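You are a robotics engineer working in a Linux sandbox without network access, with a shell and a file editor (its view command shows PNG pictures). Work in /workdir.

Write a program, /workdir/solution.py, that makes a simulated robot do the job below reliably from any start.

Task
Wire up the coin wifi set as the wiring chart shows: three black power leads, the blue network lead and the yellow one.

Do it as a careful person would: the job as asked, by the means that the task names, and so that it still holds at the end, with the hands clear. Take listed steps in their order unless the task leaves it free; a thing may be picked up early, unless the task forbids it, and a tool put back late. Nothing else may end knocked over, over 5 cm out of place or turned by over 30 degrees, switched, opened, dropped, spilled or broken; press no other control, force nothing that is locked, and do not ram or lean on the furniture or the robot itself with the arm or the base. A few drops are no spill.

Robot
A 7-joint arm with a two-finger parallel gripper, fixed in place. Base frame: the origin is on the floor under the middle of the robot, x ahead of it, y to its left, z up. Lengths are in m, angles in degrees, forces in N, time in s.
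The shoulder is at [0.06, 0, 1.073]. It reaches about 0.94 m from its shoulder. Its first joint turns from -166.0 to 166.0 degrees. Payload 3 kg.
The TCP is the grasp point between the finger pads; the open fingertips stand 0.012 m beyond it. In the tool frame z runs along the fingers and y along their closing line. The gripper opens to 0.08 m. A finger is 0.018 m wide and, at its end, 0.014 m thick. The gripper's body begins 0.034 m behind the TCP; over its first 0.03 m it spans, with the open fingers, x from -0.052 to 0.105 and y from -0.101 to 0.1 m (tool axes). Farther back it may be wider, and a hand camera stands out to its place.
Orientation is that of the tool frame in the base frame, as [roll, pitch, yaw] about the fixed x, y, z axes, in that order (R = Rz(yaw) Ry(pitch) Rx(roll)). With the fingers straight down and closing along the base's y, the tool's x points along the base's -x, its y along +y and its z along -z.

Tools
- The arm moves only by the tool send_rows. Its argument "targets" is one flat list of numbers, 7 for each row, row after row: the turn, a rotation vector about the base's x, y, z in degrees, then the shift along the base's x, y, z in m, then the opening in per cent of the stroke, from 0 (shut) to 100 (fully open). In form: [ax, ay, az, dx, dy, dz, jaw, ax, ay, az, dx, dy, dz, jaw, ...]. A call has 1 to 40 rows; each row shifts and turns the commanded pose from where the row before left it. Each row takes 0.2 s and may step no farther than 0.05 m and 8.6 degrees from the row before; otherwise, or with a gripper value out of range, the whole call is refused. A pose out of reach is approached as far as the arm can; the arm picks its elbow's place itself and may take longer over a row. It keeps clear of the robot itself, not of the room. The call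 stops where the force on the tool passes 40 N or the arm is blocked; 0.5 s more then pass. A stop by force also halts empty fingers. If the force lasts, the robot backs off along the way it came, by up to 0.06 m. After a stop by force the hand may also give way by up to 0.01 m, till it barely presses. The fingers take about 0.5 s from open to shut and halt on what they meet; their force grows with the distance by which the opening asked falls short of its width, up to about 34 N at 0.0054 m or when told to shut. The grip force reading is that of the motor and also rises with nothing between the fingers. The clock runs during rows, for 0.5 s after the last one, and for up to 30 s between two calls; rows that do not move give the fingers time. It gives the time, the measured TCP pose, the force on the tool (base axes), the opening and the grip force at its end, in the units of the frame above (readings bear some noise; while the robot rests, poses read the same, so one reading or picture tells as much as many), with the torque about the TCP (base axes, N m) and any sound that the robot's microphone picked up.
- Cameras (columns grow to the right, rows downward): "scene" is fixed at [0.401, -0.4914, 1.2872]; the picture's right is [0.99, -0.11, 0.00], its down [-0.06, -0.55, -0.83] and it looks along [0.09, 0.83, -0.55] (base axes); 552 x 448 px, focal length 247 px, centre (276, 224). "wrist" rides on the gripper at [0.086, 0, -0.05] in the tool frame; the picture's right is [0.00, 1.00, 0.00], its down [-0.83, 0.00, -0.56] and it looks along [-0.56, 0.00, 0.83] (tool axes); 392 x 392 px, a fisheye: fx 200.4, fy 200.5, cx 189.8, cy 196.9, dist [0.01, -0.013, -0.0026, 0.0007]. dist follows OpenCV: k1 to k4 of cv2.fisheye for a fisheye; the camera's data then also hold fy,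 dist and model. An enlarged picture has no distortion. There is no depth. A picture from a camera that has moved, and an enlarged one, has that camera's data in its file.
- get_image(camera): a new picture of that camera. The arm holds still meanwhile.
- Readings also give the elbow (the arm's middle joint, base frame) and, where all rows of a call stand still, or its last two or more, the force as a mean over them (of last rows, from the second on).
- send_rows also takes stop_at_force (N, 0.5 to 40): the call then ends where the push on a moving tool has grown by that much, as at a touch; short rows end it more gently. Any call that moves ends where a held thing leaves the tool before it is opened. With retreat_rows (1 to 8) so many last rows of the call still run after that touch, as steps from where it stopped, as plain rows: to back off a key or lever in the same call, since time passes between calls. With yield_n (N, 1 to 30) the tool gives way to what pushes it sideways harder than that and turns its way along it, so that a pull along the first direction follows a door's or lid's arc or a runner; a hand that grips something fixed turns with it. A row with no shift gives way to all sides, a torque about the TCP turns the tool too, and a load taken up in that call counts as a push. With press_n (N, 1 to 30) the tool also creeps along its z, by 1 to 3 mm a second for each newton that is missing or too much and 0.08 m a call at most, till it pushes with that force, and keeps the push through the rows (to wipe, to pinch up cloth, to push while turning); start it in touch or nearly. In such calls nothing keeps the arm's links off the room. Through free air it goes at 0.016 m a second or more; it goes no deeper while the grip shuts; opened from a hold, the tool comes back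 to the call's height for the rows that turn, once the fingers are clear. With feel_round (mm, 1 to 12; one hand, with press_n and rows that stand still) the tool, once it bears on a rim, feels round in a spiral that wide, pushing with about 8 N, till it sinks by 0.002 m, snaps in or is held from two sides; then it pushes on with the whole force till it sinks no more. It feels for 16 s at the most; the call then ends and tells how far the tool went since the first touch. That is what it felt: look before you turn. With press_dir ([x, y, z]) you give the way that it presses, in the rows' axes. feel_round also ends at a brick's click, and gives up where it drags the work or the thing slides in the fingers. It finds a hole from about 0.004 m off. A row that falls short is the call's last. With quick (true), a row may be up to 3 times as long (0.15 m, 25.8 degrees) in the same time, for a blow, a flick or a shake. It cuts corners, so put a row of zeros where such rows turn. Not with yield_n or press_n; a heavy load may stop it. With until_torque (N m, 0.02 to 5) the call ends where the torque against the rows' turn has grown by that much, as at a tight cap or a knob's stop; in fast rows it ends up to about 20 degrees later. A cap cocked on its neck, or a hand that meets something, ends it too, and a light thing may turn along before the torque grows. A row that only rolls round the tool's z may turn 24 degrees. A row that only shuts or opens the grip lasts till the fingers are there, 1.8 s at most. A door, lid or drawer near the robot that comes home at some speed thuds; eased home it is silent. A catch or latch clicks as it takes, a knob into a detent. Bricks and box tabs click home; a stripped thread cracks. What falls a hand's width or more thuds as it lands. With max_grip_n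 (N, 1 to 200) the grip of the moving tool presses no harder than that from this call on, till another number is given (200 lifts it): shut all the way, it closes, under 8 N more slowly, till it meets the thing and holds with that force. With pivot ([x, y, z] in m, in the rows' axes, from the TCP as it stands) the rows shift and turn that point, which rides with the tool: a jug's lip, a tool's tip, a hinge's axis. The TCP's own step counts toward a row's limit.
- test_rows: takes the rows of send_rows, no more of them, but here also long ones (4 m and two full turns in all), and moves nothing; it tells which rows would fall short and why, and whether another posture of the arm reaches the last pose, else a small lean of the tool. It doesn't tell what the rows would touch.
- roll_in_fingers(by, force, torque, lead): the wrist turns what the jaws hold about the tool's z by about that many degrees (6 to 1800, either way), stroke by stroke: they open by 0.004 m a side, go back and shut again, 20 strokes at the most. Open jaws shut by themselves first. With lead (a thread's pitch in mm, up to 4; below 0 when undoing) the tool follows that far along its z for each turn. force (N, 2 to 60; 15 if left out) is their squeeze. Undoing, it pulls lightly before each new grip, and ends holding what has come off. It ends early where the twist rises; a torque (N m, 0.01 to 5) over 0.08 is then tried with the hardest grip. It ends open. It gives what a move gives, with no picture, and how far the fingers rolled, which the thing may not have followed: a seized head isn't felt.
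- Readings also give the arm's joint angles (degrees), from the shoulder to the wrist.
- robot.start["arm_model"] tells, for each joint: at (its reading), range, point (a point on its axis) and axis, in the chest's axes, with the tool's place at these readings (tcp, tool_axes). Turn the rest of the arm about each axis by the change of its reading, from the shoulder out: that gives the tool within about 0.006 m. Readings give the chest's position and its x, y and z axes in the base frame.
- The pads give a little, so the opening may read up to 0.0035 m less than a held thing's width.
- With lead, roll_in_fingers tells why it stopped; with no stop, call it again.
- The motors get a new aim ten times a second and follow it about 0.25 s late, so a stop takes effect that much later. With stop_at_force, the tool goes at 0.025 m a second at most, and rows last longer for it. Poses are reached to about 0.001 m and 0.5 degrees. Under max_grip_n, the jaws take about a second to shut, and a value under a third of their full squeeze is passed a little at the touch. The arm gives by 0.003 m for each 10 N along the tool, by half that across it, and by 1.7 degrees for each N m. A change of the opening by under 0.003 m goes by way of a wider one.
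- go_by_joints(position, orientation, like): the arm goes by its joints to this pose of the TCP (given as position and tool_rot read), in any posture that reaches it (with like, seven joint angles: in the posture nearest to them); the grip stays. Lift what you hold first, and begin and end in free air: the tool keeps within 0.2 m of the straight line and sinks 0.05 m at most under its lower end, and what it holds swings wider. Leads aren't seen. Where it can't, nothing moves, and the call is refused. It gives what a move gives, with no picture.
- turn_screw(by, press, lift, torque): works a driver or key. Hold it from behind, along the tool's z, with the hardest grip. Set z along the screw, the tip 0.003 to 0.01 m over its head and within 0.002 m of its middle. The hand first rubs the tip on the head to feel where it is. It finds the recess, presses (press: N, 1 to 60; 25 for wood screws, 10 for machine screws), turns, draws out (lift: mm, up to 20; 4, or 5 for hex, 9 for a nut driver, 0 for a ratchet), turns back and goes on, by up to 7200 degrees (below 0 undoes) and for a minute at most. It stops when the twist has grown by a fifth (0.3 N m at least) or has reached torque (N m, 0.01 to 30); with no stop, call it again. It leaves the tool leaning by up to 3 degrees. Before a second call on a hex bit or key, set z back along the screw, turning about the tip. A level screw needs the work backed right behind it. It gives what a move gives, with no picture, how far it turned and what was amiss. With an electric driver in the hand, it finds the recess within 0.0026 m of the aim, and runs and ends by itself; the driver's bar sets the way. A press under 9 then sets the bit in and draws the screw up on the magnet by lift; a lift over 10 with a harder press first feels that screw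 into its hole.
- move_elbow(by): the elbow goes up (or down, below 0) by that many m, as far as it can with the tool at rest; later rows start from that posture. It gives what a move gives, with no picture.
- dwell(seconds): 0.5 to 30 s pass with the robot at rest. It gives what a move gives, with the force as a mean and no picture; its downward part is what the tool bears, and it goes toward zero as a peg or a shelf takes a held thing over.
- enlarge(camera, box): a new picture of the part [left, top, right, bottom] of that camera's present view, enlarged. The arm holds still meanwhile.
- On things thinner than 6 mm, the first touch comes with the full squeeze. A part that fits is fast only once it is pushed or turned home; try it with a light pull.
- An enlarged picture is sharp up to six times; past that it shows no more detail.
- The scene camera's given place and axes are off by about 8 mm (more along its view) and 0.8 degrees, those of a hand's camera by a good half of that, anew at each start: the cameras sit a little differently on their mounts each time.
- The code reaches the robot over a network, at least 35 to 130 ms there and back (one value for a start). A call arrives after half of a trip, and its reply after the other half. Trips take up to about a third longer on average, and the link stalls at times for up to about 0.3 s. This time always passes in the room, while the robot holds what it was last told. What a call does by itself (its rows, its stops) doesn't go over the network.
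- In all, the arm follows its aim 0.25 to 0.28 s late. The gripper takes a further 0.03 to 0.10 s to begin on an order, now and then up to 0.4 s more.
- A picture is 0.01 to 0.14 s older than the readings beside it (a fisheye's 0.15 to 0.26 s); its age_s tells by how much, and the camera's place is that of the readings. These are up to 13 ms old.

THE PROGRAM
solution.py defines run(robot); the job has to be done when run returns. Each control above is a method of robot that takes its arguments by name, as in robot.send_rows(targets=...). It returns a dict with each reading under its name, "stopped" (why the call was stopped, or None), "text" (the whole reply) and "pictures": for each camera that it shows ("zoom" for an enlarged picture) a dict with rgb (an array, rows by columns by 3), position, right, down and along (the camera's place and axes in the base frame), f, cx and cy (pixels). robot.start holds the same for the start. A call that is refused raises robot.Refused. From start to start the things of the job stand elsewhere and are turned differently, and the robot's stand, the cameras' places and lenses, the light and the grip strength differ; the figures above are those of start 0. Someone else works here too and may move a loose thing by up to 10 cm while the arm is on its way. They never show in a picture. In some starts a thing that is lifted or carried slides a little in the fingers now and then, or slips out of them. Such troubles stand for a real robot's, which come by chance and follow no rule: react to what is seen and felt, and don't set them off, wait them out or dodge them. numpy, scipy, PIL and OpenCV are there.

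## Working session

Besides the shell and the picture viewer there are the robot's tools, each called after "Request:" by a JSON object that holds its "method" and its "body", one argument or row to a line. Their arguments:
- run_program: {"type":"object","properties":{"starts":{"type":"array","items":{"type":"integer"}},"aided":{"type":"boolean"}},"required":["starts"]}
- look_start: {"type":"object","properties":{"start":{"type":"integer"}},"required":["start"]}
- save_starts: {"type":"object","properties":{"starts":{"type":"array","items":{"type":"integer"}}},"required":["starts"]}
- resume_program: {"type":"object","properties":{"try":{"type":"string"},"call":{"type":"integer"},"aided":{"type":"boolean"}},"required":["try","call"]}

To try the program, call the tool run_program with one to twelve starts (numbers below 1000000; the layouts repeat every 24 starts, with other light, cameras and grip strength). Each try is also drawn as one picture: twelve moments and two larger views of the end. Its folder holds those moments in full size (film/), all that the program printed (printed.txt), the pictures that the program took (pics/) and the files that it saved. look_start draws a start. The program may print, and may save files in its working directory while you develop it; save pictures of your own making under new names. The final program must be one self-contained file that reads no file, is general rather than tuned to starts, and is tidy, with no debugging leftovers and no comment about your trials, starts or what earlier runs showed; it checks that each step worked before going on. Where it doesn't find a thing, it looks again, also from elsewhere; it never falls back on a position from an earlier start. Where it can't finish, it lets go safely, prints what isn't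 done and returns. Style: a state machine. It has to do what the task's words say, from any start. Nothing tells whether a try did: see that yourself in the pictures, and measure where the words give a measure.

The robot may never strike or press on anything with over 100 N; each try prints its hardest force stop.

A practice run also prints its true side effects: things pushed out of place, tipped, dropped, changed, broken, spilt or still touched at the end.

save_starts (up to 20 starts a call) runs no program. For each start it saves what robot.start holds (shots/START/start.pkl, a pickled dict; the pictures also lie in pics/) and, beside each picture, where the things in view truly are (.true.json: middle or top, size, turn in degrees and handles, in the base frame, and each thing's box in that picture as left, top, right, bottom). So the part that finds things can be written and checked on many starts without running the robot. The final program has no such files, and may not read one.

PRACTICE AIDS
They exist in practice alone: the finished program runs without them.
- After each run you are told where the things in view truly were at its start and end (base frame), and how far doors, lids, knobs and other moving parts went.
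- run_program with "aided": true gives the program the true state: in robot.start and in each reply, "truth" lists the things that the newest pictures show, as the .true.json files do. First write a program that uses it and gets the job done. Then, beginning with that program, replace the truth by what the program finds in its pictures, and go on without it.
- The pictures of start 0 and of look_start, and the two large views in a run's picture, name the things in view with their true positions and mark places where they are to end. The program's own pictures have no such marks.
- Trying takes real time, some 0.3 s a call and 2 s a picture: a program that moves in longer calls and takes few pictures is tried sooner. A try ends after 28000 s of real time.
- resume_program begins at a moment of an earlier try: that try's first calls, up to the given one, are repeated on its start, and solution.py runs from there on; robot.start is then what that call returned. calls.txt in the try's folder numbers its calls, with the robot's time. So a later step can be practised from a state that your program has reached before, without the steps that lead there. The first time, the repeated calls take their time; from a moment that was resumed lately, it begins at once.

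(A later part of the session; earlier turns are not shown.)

```bash
cd /workdir && cat src/g_plan.py
```

```text
# ---------------------------------------------------------------- room for the hand

# What stands on the table, as x0, x1, y0, y1 and height in the row frame.
FIXTURES = np.array([
    [0.0, 0.10, 0.355, 0.485, 0.0555], [0.065, 0.10, 0.355, 0.485, 0.18],        # modem and its rods
    [0.0, 0.09, 0.145, 0.305, 0.0555],                                           # hub
    [0.0, 0.17, -0.095, 0.095, 0.0555], [0.06, 0.17, -0.095, 0.095, 0.28],       # timer and its tower
    [0.0, 0.10, -0.265, -0.145, 0.0555], [0.04, 0.09, -0.235, -0.175, 0.28],     # aerial and its mast
    [0.11, 0.50, -0.50, 0.80, 0.30],                                             # chart
])


def box_skin(x0, x1, y0, y1, z0, z1, step=0.012):
    ticks = [np.linspace(a, b, 2 + int((b - a) / step)) for a, b in ((x0, x1), (y0, y1), (z0, z1))]
    points = np.stack(np.meshgrid(*ticks), -1).reshape(-1, 3)
    return points[((points == points.min(0)) | (points == points.max(0))).any(1)]


HAND = np.vstack([box_skin(-0.022, 0.022, -0.101, 0.101, -0.05, -0.034),
                  box_skin(-0.033, 0.033, -0.101, 0.101, -0.10, -0.05, 0.02),
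                  box_skin(-0.052, -0.03, -0.04, 0.04, -0.11, -0.052, 0.02),
                  box_skin(0.03, 0.108, -0.03, 0.03, -0.11, -0.041, 0.02),
                  box_skin(-0.05, 0.05, -0.05, 0.05, -0.30, -0.10, 0.03)])
TIP_Z = 0.0122      # the fingertips in the tool frame


def fingertips(inner, outer):
    """Points on the ends of both fingers, from inner to outer away from the hand's middle."""
    x, y = np.meshgrid(np.linspace(-0.009, 0.009, 10), np.linspace(inner, outer, 2 + int((outer - inner) / 0.0015)))
    return np.vstack([np.c_[x.ravel(), side * y.ravel(), np.full(x.size, TIP_Z)] for side in (-1, 1)])


class Room:
    """How low the hand may go over the devices and the plugs in them."""

    def __init__(self, plugged):
        plugs = [[-0.040, 0, plug.p[1] - 0.007, plug.p[1] + 0.007, SOCKET_Z + 0.007] for plug in plugged]
        self.plugged = list(plugged)
        self.boxes = np.vstack([FIXTURES, *plugs]) + [-0.003, 0.003, -0.003, 0.003, 0.001]

    def lowest(self, xy, angles, opening):
        """The least height of the TCP at xy."""
        y = opening / 2 + np.array([[0, 0.007, 0.014], [0, 0.012, 0.024]])
        fingers = [[x, side * b, z] for x in (-0.0095, 0, 0.0095) for side in (-1, 1)
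                   for z, row in zip((TIP_Z, -0.012), y) for b in row]
        points = np.vstack([HAND, fingers]) @ hand_axes(*angles).T + [xy[0], xy[1], 0]
        floor = -points[:len(HAND), 2].min() + 0.015
        x, y, z = points[points[:, 0] > -0.045].T[..., None]
        x0, x1, y0, y1, top = self.boxes.T
        return np.max((top - z) * ((x > x0) & (x < x1) & (y > y0) & (y < y1)), initial=floor)

    def free(self, stops, opening):
        """Whether the straight ways between the stops keep clear."""
        for (p, a), (q, b) in zip(stops, stops[1:]):
            n = int(max(np.linalg.norm((q - p)[:2]) / 0.008, abs(b - a).max() / 4))
            for t in np.linspace(0, 1, n + 2)[1:-1] if n else ():
                at = p + t * (q - p)
                if at[2] < self.lowest(at, a + t * (b - a), opening) + 0.006:
                    return False
        return True

    def route(self, start, goal, opening, height, arch):
        """Stops from start to goal: straight if that is clear, else by way of the open table."""
        (p, a), (q, b) = ((np.array(place, float), np.array(angles, float)) for place, angles in (start, goal))
        for x, z in itertools.product((1.0, -0.09, -0.14), (height, 0.11, 0.2)):
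            over_p, over_q = (np.r_[s[:2], max(s[2], z)] for s in (p, q))
            out_p, out_q = (np.r_[min(s[0], x), s[1:]] for s in (over_p, over_q))
            rise = min(0.35 * np.linalg.norm(out_q - out_p), arch) * UP
            bow = [(out_p + t * (out_q - out_p) + rise, a + t * (b - a)) for t in (0.25, 0.75) if arch]
            stops = [(p, a), (over_p, a), (out_p, a), *bow, (out_q, b), (over_q, b), (q, b)]
            if self.free(stops, opening):
                break
        return [s for before, s in zip(stops, stops[1:]) if not all(map(np.allclose, before, s))] or [(q, b)]


# ---------------------------------------------------------------- choosing a grasp

DEEPEST = {"power": 0.0118, "net": 0.0140}      # how far past the TCP a plug's middle may lie and still hold
PINCH_COST = 4.2                                # a grasp more doubtful than this is worse than a pinch of the cable
GRIP_BACK = 0.002                               # the TCP goes this far behind the plug's middle


def relief(sheet, target, plugs):
    """Heights of what lies on the table round the target."""
    def paint(layer, xy, value):
        k = np.round((xy - sheet.lo) / sheet.res).astype(np.int32)
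        cv2.fillConvexPoly(layer, cv2.convexHull(k[:, ::-1].copy()), value)

    known, tall, disc = np.zeros(sheet.shape, np.uint8), np.zeros(sheet.shape, np.float32), sheet.disc
    for plug in plugs:
        for part in plug.parts():
            paint(known, sheet.flat(part), 1)
            if plug is not target and plug.p[2] < 0.015:
                paint(tall, part[:, :2], float(part[:, 2].max()))
    rest = (sheet.thing > 0.6) & (cv2.dilate(known, disc(0.003)) == 0)
    cables = cv2.morphologyEx(rest.view(np.uint8), cv2.MORPH_OPEN, disc(0.002))
    heaps = cv2.morphologyEx(cables, cv2.MORPH_OPEN, disc(0.011))
    return cv2.dilate(np.maximum(tall, 0.0042 * cables + 0.007 * heaps).astype(np.float32), disc(0.002))


def highest(sheet, heights, xy, points):
    """The least height of the TCP at xy that keeps these points of the fingers off the things below."""
    return float((sheet.at(heights, (xy[:2] + points[:, :2])[None])[0].clip(0.0008) + 0.0002 - points[:, 2]).max())


def occupied(sheet, heights, xy, points):
    return sheet.at(heights, (xy[:2] + points[:, :2])[None]).max() > 0.003


def lies_across(sheet, heights, plug):
    """Whether a cable comes up to the plug's body or tip from both sides."""
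    u, v = np.meshgrid(np.arange(-0.012, 0.024, 0.001), HALF_WIDTH[plug.kind] + np.array([0.002, 0.0035]))
    sides = (plug.p[:2] + np.dstack([u, side * v]) @ turn(UP, plug.yaw)[:2, :2].T for side in (-1, 1))
    return all(sheet.at(heights, side).max() > 0.003 for side in sides)


class Grasp:
    """A pose at which the fingers shut; the cost tells how doubtful that is."""

    def __init__(self, cost, p, angles, opening, backwards=False):
        self.cost, self.p, self.angles, self.opening = cost, p, np.array(angles, float), opening
        self.backwards = backwards


def plan_grasp(sheet, heights, room, arm, plug):
    """The safest grasp of a plug, or None."""
    half, best = HALF_WIDTH[plug.kind], None
    rolls = (0, 4, -4, 8, -8, 12, -12) + ((17, -17) if plug.kind == "net" else ())
    covered = lies_across(sheet, heights, plug)
    for flip, roll, play, shift in itertools.product((0, 180), rolls, (0.004, 0.0025), (0, 0.003, -0.004)):
        cost = 8 * covered + flip / 45 + abs(roll) / 6 + 0.7 * (play < 0.003) + 60 * abs(shift)
        cost += arm.strain(plug.p, plug.yaw + flip)
        if best and cost >= best.cost:
            continue
        angles, opening = (plug.yaw + flip, 0, roll), 2 * (half + play)
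        R = hand_axes(*angles)
        p = plug.p + (shift - GRIP_BACK) * heading(plug.yaw) - 0.010 * R[:, 2]
        tips, top = fingertips(opening / 2, opening / 2 + 0.0135) @ R.T, plug.p[2] - DEEPEST[plug.kind] * R[2, 2]
        z = highest(sheet, heights, p, tips)
        if z <= top:
            z = max(z, room.lowest(p, angles, opening))
        if z <= top:
            cost += 400 * (z - 0.013) + 1.0 * occupied(sheet, heights, p, tips)
            cost += 8 * occupied(sheet, heights, p, fingertips(half + 0.002, opening / 2) @ R.T)
            if not best or cost < best.cost:
                best = Grasp(cost, np.r_[p[:2], z], angles, opening, backwards=flip > 0)
    return best


def pinch_at(sheet, heights, room, arm, colour, xy, yaw):
    """A grasp of the cable at xy, where it runs along yaw towards its plug; None if the fingers have no room."""
    along = xy + np.linspace(-0.009, 0.009, 7)[:, None] * heading(yaw)[:2]
    if sheet.at(sheet.ink[colour], along[None]).min() < 0.5 or xy[0] < TABLE_EDGE + 0.012:
        return None
    if any(np.linalg.norm(xy - plug.rear()[:2] + [0.02, 0]) < 0.03 for plug in room.plugged):
        return None
    if occupied(sheet, heights, xy, fingertips(0.006, 0.022) @ hand_axes(yaw).T):
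        return None
    flips = [flip for flip in (0, 180) if room.lowest(xy, (yaw + flip, 0, 0), 0.014) < TIP_Z]
    if not flips:
        return None
    flip = min(flips, key=lambda flip: abs(wrap(yaw + flip - arm.wrist_middle(xy))))
    return Grasp(PINCH_COST, np.r_[xy, TIP_Z + 0.0006], (yaw + flip, 0, 0), 0.014, backwards=flip > 0)


def fit_cable(sheet, colour, xy, yaw):
    """The nearest place and yaw at which a cable runs through about xy."""
    along = np.linspace(-0.012, 0.012, 13)[:, None, None] * [1, 0] + np.linspace(-0.002, 0.002, 5)[:, None] * [0, 1]
    guesses = [(xy + side * heading(yaw + 90)[:2], yaw + swing)
               for side in np.arange(-0.01, 0.0101, 0.0005) for swing in range(-21, 22, 3)]
    fit = np.array([sheet.at(sheet.ink[colour], p + along @ turn(UP, a)[:2, :2].T).mean() for p, a in guesses])
    best = np.average([np.r_[p, a] for p, a in guesses], axis=0, weights=np.maximum(fit - fit.max() + 0.03, 0))
    return best[:2], best[2]


# ---------------------------------------------------------------- where leads come to lie

class Leg:
    """Half of a lead, which lies folded in the middle, as it will run from a socket; the pull is how far the fold moves."""

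    def __init__(self, ends, socket):
        self.fold, self.stub = fold(ends), stub(socket)
        self.pull = max(np.linalg.norm(self.fold - self.stub) - CABLE_LENGTH[ends[0].colour] / 2 + 0.045, 0)
        self.line = np.vstack([np.linspace(self.stub + [0.06, 0], self.stub, 8),
                               np.linspace(self.stub, self.fold + self.pull * unit(self.stub - self.fold), 30)])

    def covers(self, plug, cable=0.0):
        """From 0 to 1: how surely the leg comes to lie on a plug, or on that much of its cable."""
        return ramp(cKDTree(self.line).query(plug.axis(cable, 0)[:, :2])[0].min(), 0.045, 0.015)

    def swing(self, plug):
        return abs(wrap(bearing(plug.p[:2] - self.fold) - bearing(self.stub - self.fold)))


def stub(socket):
    """Where the cable from a socket comes down to the table."""
    return np.array([-0.08, SOCKETS[socket][1]])


def fold(ends):
    """About where a lead doubles back, going by its loose plugs."""
    return np.mean([(plug.rear() - (CABLE_LENGTH[plug.colour] / 2 - 0.017) * heading(plug.yaw))[:2] for plug in ends], axis=0)


def plan_landing(sheet, heights, plug, pivot, radius, tethers, others, shunned):
    """The plug as it would lie on a free place nearby, its cable swung about the pivot and kept off the other plugs.

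    Each tether is a point and how far from it the plug may lie. The score is the lower, the more awkward the place.
    """
    x, y = np.meshgrid(np.arange(-0.27, -0.105, 0.01), np.arange(-0.31, 0.58, 0.01))
    spots = np.c_[x.ravel(), y.ravel()]

    def distance(p):
        return np.linalg.norm(spots - p[:2], axis=1)

    body = spots + np.linspace(-0.025, 0.025, 5)[:, None, None] * unit(spots - pivot)
    space = cv2.distanceTransform(((heights < 0.001) & (sheet.seen > 0)).view(np.uint8), cv2.DIST_L2, 3) * sheet.res
    cost = 100 * np.maximum(0.035 - sheet.at(space, body).min(0), 0)
    cost += 50 * np.maximum(np.maximum(spots[:, 0] + 0.13, -0.24 - spots[:, 0]), 0)
    cost += 3 * distance(plug.p) + 100 * np.maximum(0.04 - distance(plug.p), 0) + 12 * abs(distance(pivot) - radius)
    cost += 3 * (1 - unit(spots - pivot) @ unit(plug.p[:2] - pivot)) * (1 if plug.kind == "net" else 0.4)
    for point, length in tethers:
        cost += 100 * np.maximum(distance(point) - length, 0)
    for other in others:
        cost += 1.5 * ramp(np.linalg.norm(np.linspace(pivot, spots, 20) - other.p[:2], axis=2).min(0), 0.035, 0.015)
    if len(shunned):
        cost += 2 * ramp(cKDTree(shunned).query(spots)[0], 0.06, 0.02)
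    spot = spots[cost.argmin()]
    return Plug(plug.colour, np.r_[spot, PLUG_Z], bearing(spot - pivot), -cost.min())
```

```bash
cd /workdir && sed -n 1,270p src/h_job.py
```

```text
# ---------------------------------------------------------------- the job

# The wiring chart: the two sockets of each lead, by its colour.
CHART = {"black": [("hub 24 V", "aerial 24 V"), ("hub 9 V", "modem 9 V"), ("hub 5 V", "timer 5 V")],
         "blue": [("modem LAN", "timer NET IN")], "yellow": [("timer NET OUT", "aerial LAN")]}
TRIES = 20                  # for each lead
HOME = -0.0135              # a plug's middle when it is fully in
CARRY_Z = 0.06
AHEAD = np.array([1.0, 0.0, 0.0])
LEVEL = np.zeros(3)
SEATED_GRIP = np.array([0.004, 0, -0.007])      # from the TCP to the middle of a plug that is gripped in its socket

# Camera place and hand pitch for a look over the whole table.
LOOKOUTS = [((-0.15, 0.12, 0.45), -26), ((-0.21, 0.19, 0.45), -19), ((-0.19, 0.05, 0.45), -21)]

# Camera place, hand angles and devices for the pictures that fix the row and the camera's mount.
SURVEY = [((-0.20, 0.33, 0.17), (0, 15, 0), ("modem", "hub")), ((-0.15, 0.28, 0.19), (40, -15, 0), ("modem",)),
          ((-0.15, 0.28, 0.17), (-45, 0, 10), ("hub",)), ((-0.17, 0.10, 0.12), (0, 20, -15), ("hub", "timer")),
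          ((-0.17, -0.06, 0.22), (30, -15, 0), ("timer",)), ((-0.17, -0.10, 0.15), (-25, 10, 15), ("timer", "aerial"))]


def seated(colour, socket):
    return Plug(colour, socket_place(socket) + HOME * AHEAD, 0, 1.0)


def shut_in(plug, socket):
    """Whether a plug in the socket would hang over this one."""
    return plug.p[0] > -0.1 and abs(plug.p[1] - SOCKETS[socket][1]) < 0.035


class Step:
    """One thing to do with a lead: the state that begins it, the plug, its mate and where the plug is to go."""

    def __init__(self, cost, state, plug, mate, grasp, socket=None):
        self.cost, self.state, self.plug, self.mate, self.grasp, self.socket = cost, state, plug, mate, grasp, socket
        self.fold = fold([plug])            # what the cable swings about
        self.sideways = False               # whether a network plug turned out to lie on its narrow side
        self.line = None                    # the course of a lead that is pinched
        self.landing = None                 # where the mate is to lie if the lead is hoisted
        self.shunned = np.zeros((0, 2))     # places that the plug has to keep away from


class Job:
    """A state machine: each state is a method that returns the next one, or None at the end."""

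    def __init__(self, robot):
        self.arm, self.pairing = Arm(robot), Pairing()
        self.plugged, self.loose = {}, []           # plugs by their socket, and those on the table
        self.doubtful, self.felt = [], set()        # sockets to be checked by touch, and those that were
        self.failures, self.pinches = [], []        # plugs that could not be taken, and spots that were pinched
        self.sideways, self.unplugged = [], []      # plugs left on their narrow side, and sockets that were emptied again
        self.tries, self.idle_looks = {wire: 0 for wires in CHART.values() for wire in wires}, 0
        self.sheet = self.step = self.held = None

    # ------------------------------------------------ helpers

    def room(self, *more):
        return Room([*self.plugged.values(), *more])

    def plugs(self):
        return [*self.plugged.values(), *self.loose]

    def pairs(self, colour):
        """The two plugs of each lead of a colour; None stands for one that isn't seen."""
        if colour == "black":
            return self.pairing.pairs()
        return [([plug for plug in self.plugs() if plug.colour == colour] + [None, None])[:2]]

    def mate(self, plug):
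        return next((a if b is plug else b for a, b in self.pairs(plug.colour) if plug in (a, b)), None)

    def empty(self, wire):
        return [socket for socket in wire if socket not in self.plugged]

    def on_side(self, plug):
        return plug and any(old.colour == plug.colour and old.offset(plug) < 0.015 for old in self.sideways)

    def plan_grasp(self, plug, room=None):
        if self.on_side(plug):
            return None
        grasp = plan_grasp(self.sheet, relief(self.sheet, plug, self.plugs()), room or self.room(), self.arm, plug)
        if grasp:
            grasp.cost += PINCH_COST * sum(old.offset(plug) < 0.01 for old in self.failures)
        return grasp

    def plan_pinch(self, plug, mate):
        """A step that moves a plug by its cable, pinched as near to the plug as the fingers have room; or None."""
        if self.on_side(plug):
            return None
        line, heights = course(self.sheet, plug, mate, self.plugs()), relief(self.sheet, plug, self.plugs())
        colour, room, best = (plug or mate).colour, self.room(), None
        for k in range(int((PLUG_LENGTH + 0.018) / STRIDE), min(len(line) - 4, int(0.75 * CABLE_LENGTH[colour] / STRIDE))):
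            cost = 15 * (k * STRIDE - PLUG_LENGTH) + 3 * sum(np.linalg.norm(line[k] - old) < 0.02 for old in self.pinches)
            if not best or PINCH_COST + cost < best.grasp.cost:
                grasp = pinch_at(self.sheet, heights, room, self.arm, colour, line[k], bearing(line[k - 3] - line[k + 3]))
                if grasp:
                    grasp.cost += cost
                    best = Step(0.9, self.pinch, plug or Plug(colour, np.r_[line[8], PLUG_Z], 0), mate, grasp)
                    best.line = line
        return best

    def plan_landing(self, step, plug, pivot, radius, tethers=()):
        """Where a plug is best laid down in this step, out of the way of the leads that come before its own."""
        shunned = [step.shunned]
        for colour in itertools.takewhile(plug.colour.__ne__, CHART):
            for a, b in filter(self.empty, CHART[colour]):
                shunned += [np.linspace(stub(a), stub(b), 20) - [out, 0] for out in (0.02, 0.06, 0.1)]
        if step.mate in self.plugged.values():
            tethers = [(step.mate.p, CABLE_LENGTH[plug.colour] - 0.06)]
        others = [p for p in self.loose if p is not step.plug and (p is not step.mate or plug is step.plug)]
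        heights = relief(self.sheet, step.plug, self.plugs())
        return plan_landing(self.sheet, heights, plug, pivot, radius, tethers, others, np.vstack(shunned))

    def plan_hoist(self, step):
        """The step, made to lift the whole lead by its plug and lay it out afresh."""
        length, wires = CABLE_LENGTH[step.plug.colour], CHART[step.plug.colour]
        other = next(b if a == step.socket else a for a, b in wires if step.socket in (a, b))
        near = Plug(step.plug.colour, np.r_[stub(other), PLUG_Z], 0)
        step.landing = self.plan_landing(step, near, stub(step.socket), 0.75 * length, [(self.arm.frame.local(SHOULDER), 1.15 - length)])
        step.cost = 0.1 * (step.grasp.cost - step.landing.score)
        return step

    def plan_unplug(self, plug, mate):
        socket = next(name for name, inside in self.plugged.items() if inside is plug)
        grasp = Grasp(7 + 3 * self.unplugged.count(socket), plug.p - SEATED_GRIP, LEVEL, 2 * HALF_WIDTH[plug.kind] + 0.01)
        return Step(0, self.unplug, plug, mate, grasp, socket)

    def travel(self, p, angles, height=0.085, arch=0.0, step=0.035, **options):
        arm = self.arm
        angles = np.r_[arm.wrist_yaw(p, angles[0]), angles[1:]]
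        stops = self.room().route((arm.p, arm.angles), (p, angles), arm.opening, height, arch)
        return arm.send(arm.rows(stops, step), **options) and np.linalg.norm(arm.p - p) < 0.01

    def carry_to(self, p, yaw, **options):
        """Take what is held there in an arch, so that its cable swings over the other leads."""
        return self.travel(p, (yaw, 0, 0), CARRY_Z, 0.2 * CABLE_LENGTH[self.step.plug.colour], 0.02, **options)

    def point_camera(self, place, angles):
        self.travel(np.array(place) - hand_axes(*angles) @ CAMERA, angles)
        if self.arm.p[2] > 0.3:
            self.arm.relax()
        return self.arm.look()

    def close_up(self, grasp):
        """A sheet of the table round a grasp, seen from just above it."""
        arm, room, angles = self.arm, self.room(), np.array([grasp.angles[0], 0, 0])
        arm.opening = grasp.opening
        for ahead in (0.045, 0.02, 0.0):
            p = np.r_[(grasp.p + ahead * heading(angles[0]))[:2], 0.085]
            if room.lowest(p, angles, arm.opening) < 0.07:
                break
        self.travel(p, angles)
        view = arm.zoom(arm.look(), np.r_[grasp.p[:2], PLUG_Z] + block(-0.05, 0.05, 0.05, 0) @ turn(UP, angles[0]).T)
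        return Sheet([view], arm.frame, grasp.p[:2] - 0.07, grasp.p[:2] + 0.07, 0.0004)

    def come_down(self, grasp):
        """Lower the open fingers into a grasp; False if something is in the way."""
        arm, above = self.arm, grasp.p + 0.014 * UP
        arm.opening, angles = grasp.opening, np.r_[arm.wrist_yaw(above, grasp.angles[0]), grasp.angles[1:]]
        if not (self.travel(above + 0.012 * UP, angles, height=0.07) and arm.settle(above, angles)):
            return False
        if abs(arm.angles - angles).max() > 3:
            return False
        if arm.move(grasp.p, angles, step=0.0012, stop_at_force=3) and np.linalg.norm(grasp.p - arm.p) > 0.0006:
            arm.move(grasp.p, angles, stop_at_force=3)
        reached = arm.p[2] < grasp.p[2] + 0.0018
        if reached and (arm.stopped or arm.force[2] > 2):
            arm.move(arm.p + 0.0007 * UP)
        return reached

    def shut_on_plug(self):
        """Shut lightly, and squeeze only if the plug alone is between the fingers."""
        arm, step = self.arm, self.step
        arm.grip(0, 8)
        step.sideways = step.plug.kind == "net" and 0.010 < arm.gap < 0.0126
        width = 0.012 if step.sideways else 2 * HALF_WIDTH[step.plug.kind]
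        if not -0.003 < arm.gap - width < 0.0012:
            return False
        arm.grip(0)
        return -0.003 < arm.gap - width < 0.0012

    def holding(self):
        return self.arm.gap > 0.007

    def let_go(self, opening):
        """Open so far, rise clear of the devices and open fully, so that nothing rides along."""
        arm = self.arm
        arm.grip(opening)
        arm.move(np.r_[arm.p[:2], max(arm.p[2], 0.075)], step=0.012)
        arm.grip(STROKE)

    # ------------------------------------------------ finding things

    def find_devices(self):
        arm = self.arm
        views = [View(picture) for picture in arm.reply["pictures"].values()]
        arm.move(np.r_[arm.p[:2], 1.1])
        for way in (45, 0, -45, 90, -90, None):
            row, misfit = find_row(views)
            if misfit < 0.7:
                arm.move(row.world([-0.2, 0.1, 0.35]), (row.yaw, 0, 0))
                row, misfit = find_row([arm.look()])
                if misfit < 0.45:
                    arm.work_in(row)
                    return self.survey
            if way is not None:
                arm.move(0.4 * heading(way) + 1.15 * UP, (way, 15, 0))
                views = [arm.look()]
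        print("The coin wifi set was not found.")
        return self.finish

    def survey(self):
        arm, sightings = self.arm, []
        for nearer in (0.0, 0.02, -0.02):
            for place, angles, devices in SURVEY:
                wide = self.point_camera(place + nearer * UP, angles)
                for device in devices:
                    expected = {name: socket_place(name) for name in SOCKETS if name.startswith(device)}
                    view = arm.zoom(wide, np.vstack([p + block(0, 0, 0.025, 0.02) for p in expected.values()]))
                    sightings += [(view, *found) for found in find_sockets(view, arm.frame, expected, 0.025).items()]
            if len(sightings) >= 10:
                row, arm.mount, miss = adjust(sightings, arm.frame)
                arm.work_in(row)
                if len({name.split()[0] for (_, name, _), m in zip(sightings, miss) if m < 0.6}) >= 3 and np.median(miss) < 0.5:
                    return self.scan
        print("The sockets were not found.")
        return self.finish

    def scan(self):
        """Look over the whole table, from another place each time that a look has led to nothing."""
        arm, (place, pitch) = self.arm, LOOKOUTS[self.idle_looks % len(LOOKOUTS)]
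        wide = self.point_camera(place, (0, pitch, 0))
        tiles = [arm.zoom(wide, [x, y, 0] + block(-0.11, 0.11, 0.116, 0))
                 for y in place[1] + 0.216 * np.arange(-2, 3) for x in (-0.225, -0.08)]
        self.sheet = Sheet(tiles, arm.frame, (TABLE_EDGE - 0.01, place[1] - 0.54), (0.005, place[1] + 0.54), 0.0006)
        pops, arm.heard = arm.heard.count("pop"), ""
        if pops:
            self.felt.clear()
        bare = [socket for socket, plug in self.plugged.items()
                if socket not in self.felt and fit_plug(self.sheet, plug, 0.006, 6).score < 0.05]
        self.doubtful = list(self.plugged) if pops > len(bare) else bare
        return self.check_socket if self.doubtful else self.sort_out

    def sort_out(self):
        """Find the loose plugs, and which of the black ones belong together."""
        self.loose = []
        for colour, wires in CHART.items():
            taken = [plug for plug in self.plugged.values() if plug.colour == colour]
            if len(taken) < 2 * len(wires):
                self.loose += find_plugs(self.sheet, colour, 2 * len(wires) - len(taken), taken)
        if any(map(self.empty, CHART["black"])):
            self.pairing.update(self.sheet, self.plugs())
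        return self.choose

    # ------------------------------------------------ deciding

    def choose(self):
        """Go on with the first colour that is open; only if a second look brings no way to do so, turn to a later one."""
        colours = [c for c, wires in CHART.items() if any(self.empty(w) and self.tries[w] < TRIES for w in wires)]
        for colour in colours if self.idle_looks else colours[:1]:
            steps = [(step, wire) for pair, wire in self.share_out(colour) for step in self.steps(pair, wire)]
            if steps:
                self.step, wire = min(steps, key=lambda option: option[0].cost)
                self.tries[wire], self.idle_looks = self.tries[wire] + 1, 0
                return self.step.state
        self.idle_looks += 1
        return self.scan if colours and self.idle_looks < len(LOOKOUTS) else self.finish
```

```bash
cd /workdir && sed -n 270,520p src/h_job.py; cat dev/p_run.py; cat dev/t24.py dev/sl.sh dev/ed.py
```

```text
    def share_out(self, colour):
        """Give each lead of a colour the two sockets that it reaches with the least dragging."""
        def misfit(pair, wire):
            inside = {socket for socket, plug in self.plugged.items() if plug in pair}
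            ends = [plug for plug in pair if plug in self.loose]
            if inside or not ends:
                return 10 * len(inside - set(wire))
            near, far = sorted(Leg(ends, socket).pull for socket in wire)
            return 3 * near + far

        pairs = self.pairs(colour)
        return zip(pairs, min(itertools.permutations(CHART[colour]), key=lambda wires: sum(map(misfit, pairs, wires))))

    def steps(self, pair, wire):
        """The ways to bring one lead on: to plug in one of its ends, or else to bring one into the open."""
        if self.tries[wire] >= TRIES:
            return []
        ends = [(plug, mate) for plug, mate in (pair, pair[::-1]) if plug in self.loose or mate and not plug and self.idle_looks]
        unplugs = [self.plan_unplug(plug, mate) for plug, mate in (pair, pair[::-1]) if plug in self.plugged.values()]
        for step in unplugs:
            if step.socket not in wire:
                step.cost, step.socket = -1, None
                return [step]
        if not (ends and self.empty(wire)):
            return []
        grasps = {plug: self.plan_grasp(plug) for plug, _ in ends if plug}
        limit = max(PINCH_COST, min((grasp.cost for grasp in grasps.values() if grasp), default=np.inf))
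        if limit > PINCH_COST:
            remedies = [step for step in (*itertools.starmap(self.plan_pinch, ends), *unplugs) if step and step.grasp.cost < limit]
            if remedies:
                step = min(remedies, key=lambda step: step.grasp.cost)
                return [self.plan_hoist(step) if step.socket else step]
        steps = []
        for (plug, mate), socket in itertools.product(ends, self.empty(wire)):
            if grasps.get(plug) and grasps[plug].cost <= limit and (mate or self.idle_looks):
                step = Step(0.15 * grasps[plug].cost + self.harm(plug, mate, socket), self.make_way, plug, mate, grasps[plug], socket)
                stuck = not mate or self.on_side(mate) or mate in grasps and mate.p[0] > -0.1 and (
                    not grasps[mate] or grasps[mate].cost > 8 or shut_in(mate, socket))
                steps.append(self.plan_hoist(step) if stuck else step)
        return steps

    def harm(self, plug, mate, socket):
        """How much plugging this in would cover or drag the plugs that are still loose."""
        leg = Leg([p for p in (plug, mate) if p in self.loose], socket)
        cost = sum(leg.covers(p) * (1.5 if p.colour == plug.colour else 0.4) for p in self.loose if p is not plug)
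        cost += sum(0.5 * leg.covers(p, 0.27) for p in self.loose if p.colour == plug.colour and p not in (plug, mate))
        if mate in self.loose:
            cost += 0.5 + 15 * leg.pull + 0.5 * (leg.swing(plug) > leg.swing(mate)) - 5 * (plug.p[0] - mate.p[0])
            cost -= 5 * (leg.fold[0] < TABLE_EDGE - 0.04)       # a lead that hangs over the edge may slide off
        return cost

    def make_way(self):
        """First lay a plug of another lead aside, if the next step would leave that lead with no end to take it by."""
        step = self.step
        for colour in CHART:
            for pair in self.pairs(colour):
                ends = sorted((plug for plug in pair if plug in self.loose), key=lambda plug: plug.p[0])
                if step.plug in pair or not any(shut_in(plug, step.socket) for plug in ends):
                    continue
                grasps = {plug: grasp for plug in ends for grasp in [self.plan_grasp(plug)] if grasp and grasp.cost < 8}
                if grasps and all(shut_in(plug, step.socket) for plug in grasps):
                    plug = min(grasps, key=lambda plug: grasps[plug].cost)
                    self.step = Step(0, None, plug, self.mate(plug), grasps[plug])
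                    self.step.shunned = Leg([step.plug], step.socket).line
                    return self.approach
        return self.approach

    # ------------------------------------------------ moving a plug by its cable

    def pinch(self):
        """Look at the cable from close by, and pinch it lightly."""
        arm, step = self.arm, self.step
        self.pinches.append(step.grasp.p[:2])
        sheet, flip = self.close_up(step.grasp), 180 * step.grasp.backwards
        xy, yaw = fit_cable(sheet, step.plug.colour, step.grasp.p[:2], step.grasp.angles[0] - flip)
        grasp = pinch_at(sheet, relief(sheet, None, []), self.room(), arm, step.plug.colour, xy, yaw)
        if not grasp:
            return self.choose
        step.grasp = grasp
        if self.come_down(grasp):
            arm.grip(0.002)
            if 0.0024 < arm.gap < 0.005:
                return self.shift
        self.let_go(0.016)
        return self.scan

    def shift(self):
        """Draw the plug out backwards and up, and lay it on a free place."""
        arm, step, line = self.arm, self.step, self.step.line
        k = np.linalg.norm(line - arm.p[:2], axis=1).argmin()
        ahead, pivot, yaw = k * STRIDE - PLUG_LENGTH / 2, line[:k + 60][-1], arm.angles[0] - 180 * step.grasp.backwards
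        laid = self.plan_landing(step, step.plug, pivot, ahead + np.linalg.norm(line[k] - pivot))
        height, angles = 0.04 + 0.9 * min(ahead, 0.3), (laid.yaw + 180 * step.grasp.backwards, 0, 0)
        end = laid.p - ahead * heading(laid.yaw) + 0.011 * UP
        top = np.r_[(laid.p - min(ahead, 0.05) * heading(laid.yaw))[:2], height]
        back = arm.p - 0.035 * heading(yaw) + 0.035 * UP
        back[0] = min(back[0], max(arm.p[0], -0.11))
        done = (arm.move(back, step=0.005, stop_at_force=5) and self.travel(top, angles, height, step=0.01, stop_at_force=5)
                and self.room().free([(arm.p, arm.angles), (end, arm.angles)], arm.opening)
                and arm.move(end, step=0.01, stop_at_force=4))
        if not done:
            arm.move(np.r_[arm.p[:2], max(0.02, self.room().lowest(arm.p, arm.angles, 0.02))], step=0.01, stop_at_force=4)
        self.pairing.moved(step.plug, laid if done else None)
        self.let_go(0.016)
        return self.scan

    # ------------------------------------------------ moving a plug by its body

    def approach(self):
        """Look at the plug again from close by, and plan its grasp from that."""
        step, plug = self.step, self.step.plug
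        sheet = self.close_up(step.grasp)
        seen = fit_plug(sheet, plug, 0.011, 12)
        if seen.score < 0.3 or seen.offset(plug) > 0.013:
            self.failures.append(plug)
            return self.scan
        others = [Plug(p.colour, p.p + seen.p - plug.p, p.yaw) for p in self.plugs() if p is not plug]
        grasp = plan_grasp(sheet, relief(sheet, seen, [seen, *others]), self.room(), self.arm, seen)
        if not grasp or grasp.cost > max(step.grasp.cost + 3, PINCH_COST):
            self.failures.append(plug)
            return self.choose
        plug.p, plug.yaw, step.grasp = seen.p, seen.yaw, grasp
        return self.take

    def take(self):
        arm, step, plug = self.arm, self.step, self.step.plug
        self.pairing.moved(plug, plug)
        if not (self.come_down(step.grasp) and self.shut_on_plug()):
            self.failures.append(plug)
        elif step.sideways and step.mate in self.plugged.values():
            self.sideways.append(plug)
        else:
            self.held = np.array([(plug.p - arm.p) @ heading(plug.yaw), 0, (plug.p[2] - arm.p[2]) / -arm.R[2, 2]])
            arm.move(np.r_[arm.p[:2], 0.035], step=0.006)
            if not self.holding():
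                self.failures.append(plug)
            elif step.grasp.backwards or not step.socket:
                return self.lay_down
            else:
                return self.hoist if step.landing or step.sideways else self.carry
        self.let_go(step.grasp.opening)
        return self.scan

    def unplug(self):
        """Draw a plug out of its socket, since that is the wrong one or since its mate can't be reached."""
        arm, step, self.held = self.arm, self.step, SEATED_GRIP
        socket = self.plan_unplug(step.plug, step.mate).socket
        self.unplugged.append(socket)
        if not (self.come_down(step.grasp) and self.shut_on_plug()):
            self.let_go(step.grasp.opening)
            return self.scan
        del self.plugged[socket]
        arm.move(np.r_[-0.05, arm.p[1:]], step=0.002)
        arm.heard = arm.heard.replace("pop", "", 1)
        return self.hoist if step.landing else self.lay_down

    def hoist(self):
        """Lift the plug until its whole lead hangs free, and lay that out so that the mate lands flat on a free place."""
        arm, step = self.arm, self.step
        landing, height = step.landing or self.plan_hoist(step).landing, CABLE_LENGTH[step.plug.colour] + 0.06
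        foot, end = np.array([-0.18, np.clip(arm.p[1], -0.2, 0.3), 0.14]), np.r_[stub(step.socket) - [0.04, 0], 0.09]
        yaw = wrap(landing.yaw + 180)
        yaw += step.sideways * np.copysign(90, arm.wrist_middle(foot) - yaw)
        if not (self.carry_to(foot, yaw) and arm.move(np.r_[foot[:2], height], stop_at_force=5) and self.holding()):
            arm.move(foot, step=0.02)
            return self.lay_down
        arm.move(np.r_[(landing.p + 0.04 * heading(yaw))[:2], height], step=0.012)
        arm.rest(1.0)
        arm.move(end, step=0.015)
        self.pairing.moved(step.mate, landing)
        step.fold = (landing.p + end)[:2] / 2
        return self.carry if self.holding() and not step.sideways else self.lay_down

    def carry(self):
        arm, before = self.arm, seated(self.step.plug.colour, self.step.socket).p - self.held - 0.02 * AHEAD
        if self.carry_to(np.r_[-0.075, before[1], CARRY_Z], 0):
            if arm.move(before, LEVEL, step=0.008) and arm.settle(before, LEVEL) and self.holding():
                return self.insert
        return self.lay_down

    def insert(self):
        """Push the plug in, feeling for the hole if need be, until it snaps home."""
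        arm, snaps = self.arm, self.arm.heard.count("snap")
        arm.move(arm.p + 0.027 * AHEAD, step=0.0015, stop_at_force=16)
        for spiral in (4, 7):
            if arm.heard.count("snap") == snaps and self.holding():
                arm.press(AHEAD, 18, 10, feel_round=spiral)
        return self.try_hold if arm.heard.count("snap") > snaps else self.withdraw

    def try_hold(self):
        """A plug that is home stands a light pull."""
        arm, step, x = self.arm, self.step, self.arm.p[0]
        arm.press(-AHEAD, 3, 5)
        if arm.p[0] < x - 0.005 or not self.holding():
            return self.withdraw
        arm.move(arm.p + 0.008 * AHEAD, step=0.001, stop_at_force=14)
        self.plugged[step.socket] = seated(step.plug.colour, step.socket)
        self.pairing.moved(step.plug, self.plugged[step.socket])
        self.let_go(2 * HALF_WIDTH[step.plug.kind] + 0.008)
        return self.check_socket if self.doubtful else self.scan

    def withdraw(self):
        self.arm.move(np.r_[-0.05, self.arm.p[1:]], step=0.005)
        return self.lay_down

    def lay_down(self):
        """Put the plug on a free place, from where it can be taken afresh."""
        arm, step, plug, flip = self.arm, self.step, self.step.plug, 180 * self.step.grasp.backwards
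        if self.holding():
            plug.p = np.r_[arm.p[:2], PLUG_Z]
            laid = self.plan_landing(step, plug, step.fold, np.linalg.norm(plug.p[:2] - step.fold))
            self.carry_to(laid.p + 0.03 * UP, laid.yaw + flip)
        if self.holding():
            arm.move(np.r_[arm.p[:2], PLUG_Z + 0.001 - self.held[2]], step=0.002, stop_at_force=3)
        laid = Plug(plug.colour, np.r_[arm.p[:2], PLUG_Z], arm.angles[0] + flip)
        self.pairing.moved(plug, laid if self.holding() else None)
        if step.sideways:
            self.sideways.append(laid)
        self.let_go(0.024)
        return self.scan

    def check_socket(self):
        """Feel for a plug that may have been pulled out, and push it home if it is there."""
        arm, plug, self.held = self.arm, self.plugged[self.doubtful.pop()], SEATED_GRIP
        step = self.step = self.plan_unplug(plug, self.mate(plug))
        self.felt.add(step.socket)
        del self.plugged[step.socket]
        reached = self.come_down(step.grasp)
        if reached and self.shut_on_plug():
            arm.move(arm.p + 0.01 * AHEAD, step=0.001, stop_at_force=14)
            return self.try_hold
        if not reached or self.holding():
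            self.plugged[step.socket] = plug
        else:
            self.pairing.moved(plug, None)
        self.let_go(step.grasp.opening)
        return self.check_socket if self.doubtful else self.scan

    def finish(self):
        for colour, wires in CHART.items():
            for a, b in filter(self.empty, wires):
                print(f"Not done: the {colour} lead from {a} to {b}.")


def run(robot):
    state = Job(robot).find_devices
    while state:
        state = state()


import pickle, time, traceback
import ctypes
_c = ctypes.CDLL('libc.so.6'); _c.mallopt(-3, 32 << 20); _c.mallopt(-1, 1 << 30); cv2.setNumThreads(1)
LOG = open('log.txt', 'w')
np.set_printoptions(precision=1, suppress=True, linewidth=170)
def log(*a): print(*a, file=LOG, flush=True)
def mm(p): return np.round(np.asarray(p) * 1000, 1)
def pl(p): return p and f"{p.colour[:3]}({p.p[0]*1000:.0f},{p.p[1]*1000:.0f},{p.yaw:.0f}|{p.score:.2f})"
LAID = []; _pl = plan_landing
def plan_landing(*a): LAID.append(_pl(*a)); return LAID[-1]
class Spy:
    def __init__(self, robot):
        self.r, self.n, self.pics, self.start, self.Refused, self.truth, self.job = robot, 0, 0, robot.start, robot.Refused, robot.start.get('truth'), None
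    def __getattr__(self, name):
        def call(**k):
            out = getattr(self.r, name)(**k); self.n += 1
            if name in ('get_image', 'enlarge'):
                self.pics += 1
                if name == 'get_image': self.truth = out.get('truth')
            elif self.job and (out.get('stopped') or out.get('heard') or len(k) > 1):
                f = self.job.arm.frame
                log('      ', self.n, name[:4], {a: b for a, b in k.items() if a not in ('targets', 'press_dir')}, mm(f.local(out['position'])), 'F', np.array(out['contact_force']) @ f.R, out['finger_gap'], str(out.get('stopped') or '')[:90], out.get('heard', ''))
            return out
        return call
def run(robot):
    spy = Spy(robot); job = spy.job = Job(spy); arm = job.arm; state = job.find_devices; rec = []; t0 = time.time()
    if 'resume' in globals(): state = resume(job) or state
    while state:
        name = state.__name__
        try: state = state()
        except Exception: log(traceback.format_exc()); print('CRASH', name); break
        f = arm.frame; T = [t for t in spy.truth or [] if 'plug' in t['name']]
        note = ''
        if name == 'survey': note = f'{f.o.tolist()} {f.yaw} {arm.mount.tolist()}'
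        if name == 'sort_out':
            note = ' '.join(map(pl, job.loose)) + f' | in {list(job.plugged)} margin {np.sort(job.pairing.cost)[1]:.1f}'
            if T:
                def near(p): return min(range(len(T)), key=lambda i: np.linalg.norm(f.local(T[i]['centre']) - p.p))
                bad = [pl(p) for p in job.loose if np.linalg.norm(f.local(T[near(p)]['centre']) - p.p) > .008]
                if bad: note += f' FALSE {bad}'
                if len(T) == 10 and any(p.colour == 'black' for p in job.loose):
                    if any(a and b and near(a) ^ 1 != near(b) for a, b in job.pairing.pairs()): note += ' MISPAIRED'
                side = [mm(f.local(t['centre'])[:2]).tolist() for t in T if 'net' in t['name'] and t['tilt'] > 86 and t['foot_top_z'][1] - t['foot_top_z'][0] > .0145 and t['centre'][2] < .75]
                if side: note += f' SIDE {side}'
                odd = [(mm(f.local(t['centre'])).tolist(), t['tilt']) for t in T if not -.002 < f.local(t['centre'])[2] < .009 and f.local(t['centre'])[0] < -.016]
                if odd: note += f' RAISED {odd}'
            if len(job.loose) + len(job.plugged) < 10: note += ' MISSING'
            rec.append(dict(pics=spy.pics, call=spy.n, truth=spy.truth, o=f.o, yaw=f.yaw, mount=arm.mount, plugged={s: p.colour for s, p in job.plugged.items()}))
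            pickle.dump(rec, open('rec.pkl', 'wb'))
        if name in ('make_way', 'approach'):
            g = job.step.grasp; note = f'{pl(job.step.plug)} -> {job.step.socket} cost {g.cost:.1f} {"BACK" * g.backwards} roll {g.angles[2]:.0f} z {g.p[2]*1000:.1f}'
        if name == 'pinch': g = job.step.grasp; note = f'{pl(job.step.plug)} s {np.linalg.norm(job.step.line - g.p[:2], axis=1).argmin() * 3 - 48} at {mm(g.p[:2])} gap {arm.gap}'
        if name == 'hoist': note = f'landing {pl(job.step.landing)}'
        if name in ('shift', 'lay_down'): note = f'to {pl(LAID[-1]) if LAID else None} at {mm(arm.p[:2])}'
        if name == 'scan' and job.doubtful: note = str(job.doubtful)
        if name == 'take': note = f'gap {arm.gap} held {None if job.held is None else mm(job.held)}'
        if name == 'carry' and state == job.insert and T:
            w = arm.look(); arm.zoom(w, arm.p + box_edges(-.032, .032, -.01, .01, 0.006, .012) @ arm.R.T)
            T = [t for t in spy.truth if 'plug' in t['name']]
            t = min(T, key=lambda t: np.linalg.norm(f.local(t['centre']) - arm.p)); note = f"true held {mm(f.local(t['centre']) - arm.p)} tilt {t['tilt']} pic {spy.pics} j {arm.reply['joint angles']}"
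        if name == 'sort_out' and len(rec) > 8 and len(rec[-9]['plugged']) >= len(job.plugged): print('STUCK'); state = None
        if (name, state and state.__name__) not in (('choose', 'make_way'), ('scan', 'sort_out'), ('choose', 'pinch')): log(spy.n, f"{arm.reply['clock']:.0f}s/{time.time()-t0:.0f}", name, '>', state and state.__name__, note)
    print('plugged', len(job.plugged), 'tries', list(job.tries.values()))
# close-ups taken right after the given scans: run, then call:offset ...
exec(open('/workdir/dev/lib.py').read())
r=Run(sys.argv[1]); ims=[]
for a in sys.argv[2:]:
    c,k=(list(map(int,a.split(':')))+[2])[:2]; n=[x for x in r.rec if x['call']==c][0]['pics']+k; ims.append(loadpic(r.files[n-1])['rgb'])
save(tile(ims,min(5,len(ims))),'/workdir/v/b.png')
#!/bin/bash
# short log: states only, plus unusual calls
for d in /workdir/runs/$1*; do echo "== $(basename $d)"; /workdir/dev/lg.sh $(basename $d) | python3 -c "
import sys,re
for l in sys.stdin:
    l=l.rstrip()
    if l.startswith('   '):
        if re.search(r'feel|pop|thud|limit|blocked|left|short|crack',l): print('   ',l.strip()[:170])
        continue
    if re.search(r'find_devices > survey|survey > scan|take > carry|finish',l): continue
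    m=re.match(r'(\d+) (\S+) sort_out > choose (.*?) ?margin (\S+)(.*)',l)
    if m:
        if m[5].strip() or float(m[4])<8 and 'bla' in m[3]: print(m[1],'scan',m[3] if 'MISSING' in m[5] or 'FALSE' in m[5] else '', 'margin',m[4],m[5])
        continue
    m=re.match(r'(\d+) \S+ carry > insert true held (\[.*?\]) tilt (\d+)',l)
    if m:
        h=[float(x) for x in m[2][1:-1].split()]
        if abs(int(m[3])-90)>5 or abs(h[1])>1 or not -1.5<h[0]<4.5: print(m[1],'held',h,m[3])
        continue
    if 'carry > insert' in l: continue
    print(re.sub(r' \d+s/\d+','',l).replace('approach > take ','').replace(' roll 0 z 13.2','')[:200])
"; tail -1 $d/log.txt | cut -c1-30; done
def sub(path, *pairs):
    s=open(path).read()
    for a,b in pairs:
        assert s.count(a)==1, (s.count(a), a)
        s=s.replace(a,b)
    open(path,'w').write(s)
def between(path, a, b, new):
    s=open(path).read(); i=s.index(a); j=s.index(b,i+1) if b else len(s)
    open(path,'w').write(s[:i]+new+s[j:])
```

```bash
cd /workdir && cat dev/lib.py dev/t22.py dev/t18.py; ls dev; nproc; free -g; ls runs | tail -20
```

```text
import glob, json, os, pickle, sys, time
from PIL import Image
for _f in sorted(glob.glob('/workdir/src/*.py')):
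    exec(compile(open(_f).read(), _f, 'exec'))
def loadpic(path):
    path=path.replace('.png','')
    d=json.load(open(path+'.json')); d['rgb']=np.array(Image.open(path+'.png').convert('RGB')); return d
def load(path,mount=None): return View(loadpic(path),mount)
def save(im,path='/workdir/v/a.png'): Image.fromarray(np.asarray(im).astype(np.uint8)).save(path)
def tile(ims,cols):
    h=max(i.shape[0] for i in ims); w=max(i.shape[1] for i in ims)
    rows=(len(ims)+cols-1)//cols; W=np.zeros((h*rows,w*cols,3),np.uint8)
    for k,i in enumerate(ims):
        if i.ndim==2: i=np.dstack([i]*3)
        W[h*(k//cols):h*(k//cols)+i.shape[0],w*(k%cols):w*(k%cols)+i.shape[1]]=i
    return W
np.set_printoptions(precision=4,suppress=True,linewidth=170)
class Run:
    def __init__(s,name):
        s.dir=sorted(glob.glob(f'/workdir/runs/{name}*'))[-1]; s.rec=pickle.load(open(s.dir+'/rec.pkl','rb'))
        s.files=[f for f in sorted(glob.glob(s.dir+'/pics/*.png'),key=lambda f:int(os.path.basename(f).split('_')[0])) if not os.path.basename(f).startswith('000')]
        r=s.rec[0]; s.row=Frame(r['o'],r['yaw']); s.mount=r['mount']
    def view(s,k): return load(s.files[k-1],s.mount)
    def sheet(s,i):
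        n=s.rec[i]['pics']; return Sheet([s.view(k) for k in range(n-9,n+1)],s.row,(-.31,-.42),(0.005,.68),.0006)
    def plugged(s,i): return {k:seated(c,k) for k,c in s.rec[i]['plugged'].items()}
    def loose(s,i,sh):
        L=[]
        for c,n in dict(black=6,blue=2,yellow=2).items():
            t=[p for p in s.plugged(i).values() if p.colour==c]
            if len(t)<n: L+=find_plugs(sh,c,n-len(t),t)
        return L
    def photo(s,i,res=.001):
        n=s.rec[i]['pics']; V=[s.view(k) for k in range(n-9,n+1)]
        y,x=np.meshgrid(.62-np.arange(int(.97/res))*res,.02-np.arange(round(.35/res))*res)
        G=s.row.world(np.stack([x,y,0*x+.002],-1)); best=np.full(x.shape,-1e9); im=np.zeros(x.shape+(3,),np.uint8)
        for v in V:
            uv=v.pixel(G); d=np.minimum(uv.min(-1),(392-uv).min(-1)); k=d>best; best[k]=d[k]; im[k]=v.sample(G)[k]
        return im
def pl(p): return p and f"{p.colour[:3]}({p.p[0]*1000:.0f},{p.p[1]*1000:.0f},{p.yaw:.0f}|{p.score:.2f})"
def show(sh):
    im=np.full(sh.shape+(3,),255.)
    for lay,c in ((sh.metal,(255,0,255)),(sh.ink['black'],(0,0,0)),(sh.ink['blue'],(0,80,255)),(sh.ink['yellow'],(230,180,0))):
        im=im*(1-lay[...,None])+lay[...,None]*c
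    im[sh.seen==0]=(200,255,200)
    return np.ascontiguousarray(im.astype(np.uint8))
def draw(sh,P,im):
    for p in P:
        for part in p.parts():
            k=(sh.flat(part)-sh.lo)/sh.res
            cv2.polylines(im,[cv2.convexHull(np.round(k[:,::-1]*8).astype(np.int32))],True,(255,0,0),1,cv2.LINE_AA,3)
    return im
import ctypes
_c = ctypes.CDLL('libc.so.6'); _c.mallopt(-3, 32 << 20); _c.mallopt(-1, 1 << 30); cv2.setNumThreads(1)
# offline: what would the job choose at these scans?
exec(open('/workdir/dev/lib.py').read())
class FakeArm(Arm):
    def __init__(s,row): s.frame=row
def drawline(sh,im,line,c,w=1):
    cv2.polylines(im,[np.round((line-sh.lo)/sh.res).astype(np.int32)[:,::-1].copy()],False,c,w,cv2.LINE_AA)
def fake(r):
    st=pickle.load(open('/workdir/shots/0/start.pkl','rb'))
    job=Job(type('R',(),dict(start=st))); job.arm=FakeArm(r.row); return job
if __name__=='__main__':
    r=Run(sys.argv[1]); ims=[]
    for c in sys.argv[2:]:
        i=[k for k,x in enumerate(r.rec) if x['call']==int(c)][0]; job=fake(r); sh=job.sheet=r.sheet(i); job.plugged=r.plugged(i)
        t=time.time(); job.sort_out()
        if job.pairing.ends is None: job.pairing.update(sh,job.plugs())
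        print('--',c,' '.join(map(pl,job.loose)))
        im=draw(sh,job.loose,show(sh))
        for colour in CHART:
            for pair,wire in job.share_out(colour):
                for s in job.steps(pair,wire): print('  ',f'{s.cost:.2f}',s.state.__name__,pl(s.plug),s.socket,f'{s.grasp.cost:.1f}')
        st=job.choose()
        if st==job.make_way:
            s=job.step; drawline(sh,im,Leg([p for p in (s.plug,s.mate) if p in job.loose],s.socket).line,(0,200,0),2); job.make_way(); s=job.step
            print('=>',pl(s.plug),s.socket,pl(s.landing))
            if not s.socket or s.grasp.backwards:
                pv=fold([s.plug]); l=job.plan_landing(s,s.plug,pv,np.linalg.norm(s.plug.p[:2]-pv)); draw(sh,[l],im); drawline(sh,im,np.array([pv,l.p[:2]]),(255,0,0))
        elif st==job.pinch:
            s=job.step; k=np.linalg.norm(s.line-s.grasp.p[:2],axis=1).argmin(); pv=s.line[:k+60][-1]
            l=job.plan_landing(s,s.plug,pv,k*STRIDE-.024+np.linalg.norm(s.line[k]-pv)); draw(sh,[l],im); drawline(sh,im,np.array([pv,l.p[:2]]),(255,0,0)); drawline(sh,im,s.line,(0,200,0))
            for q in fingertips(.007,.021)@hand_axes(*s.grasp.angles).T+s.grasp.p: cv2.circle(im,tuple(int(v) for v in ((q[:2]-sh.lo)/sh.res)[::-1]),0,(255,0,0))
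            print('=> pinch',pl(s.plug),k*3-48)
        print(f'{time.time()-t:.1f}s'); ims.append(cv2.resize(im[::-1,::-1][:,100:-100],None,fx=.6,fy=.6,interpolation=cv2.INTER_AREA))
    save(tile(ims,2 if len(ims)>1 else 1))
exec(open('/workdir/dev/lib.py').read())
r=Run(sys.argv[1]); ims=[]; a=sys.argv[2:]
calls=[x['call'] for x in r.rec]
if not a: a=calls
elif '-' in a[0]: lo,hi=map(int,a[0].split('-')); a=[c for c in calls if lo<=c<=hi]
for c in a:
    i=calls.index(int(c)); im=r.photo(i,.001 if len(a)<7 else .0015).copy(); cv2.putText(im,str(c),(5,20),0,.6,(255,0,0),2); ims.append(im)
save(tile(ims,1 if len(ims)<3 else 2 if len(ims)<7 else 3))
build.sh
cam.py
ed.py
lg.sh
lib.py
mkres.py
mont.py
p_cal.py
p_run.py
p_survey.py
p_x1.py
p_x2.py
p_x3.py
p_x4.py
p_x5.py
p_x6.py
p_x7.py
p_x8.py
rowq.json
sl.sh
t1.py
t10.py
t11.py
t12.py
t13.py
t14.py
t15.py
t16.py
t17.py
t18.py
t19.py
t2.py
t20.py
t21.py
t22.py
t23.py
t24.py
t3.py
t4.py
t5.py
t6.py
t7.py
t8.py
t9.py
tmp.py
2
               total        used        free      shared  buff/cache   available
Mem:               3           0           3           0           0           3
Swap:              0           0           0
007_start22
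007_start4
007_start7
007_start8
008_start8
009_start24
009_start27
009_start34
009_start46
010_start27
011_start27
012_start27
013_start27
014_start27
014_start34
015_start27
016_start27
016_start34
017_start27
017_start34
```

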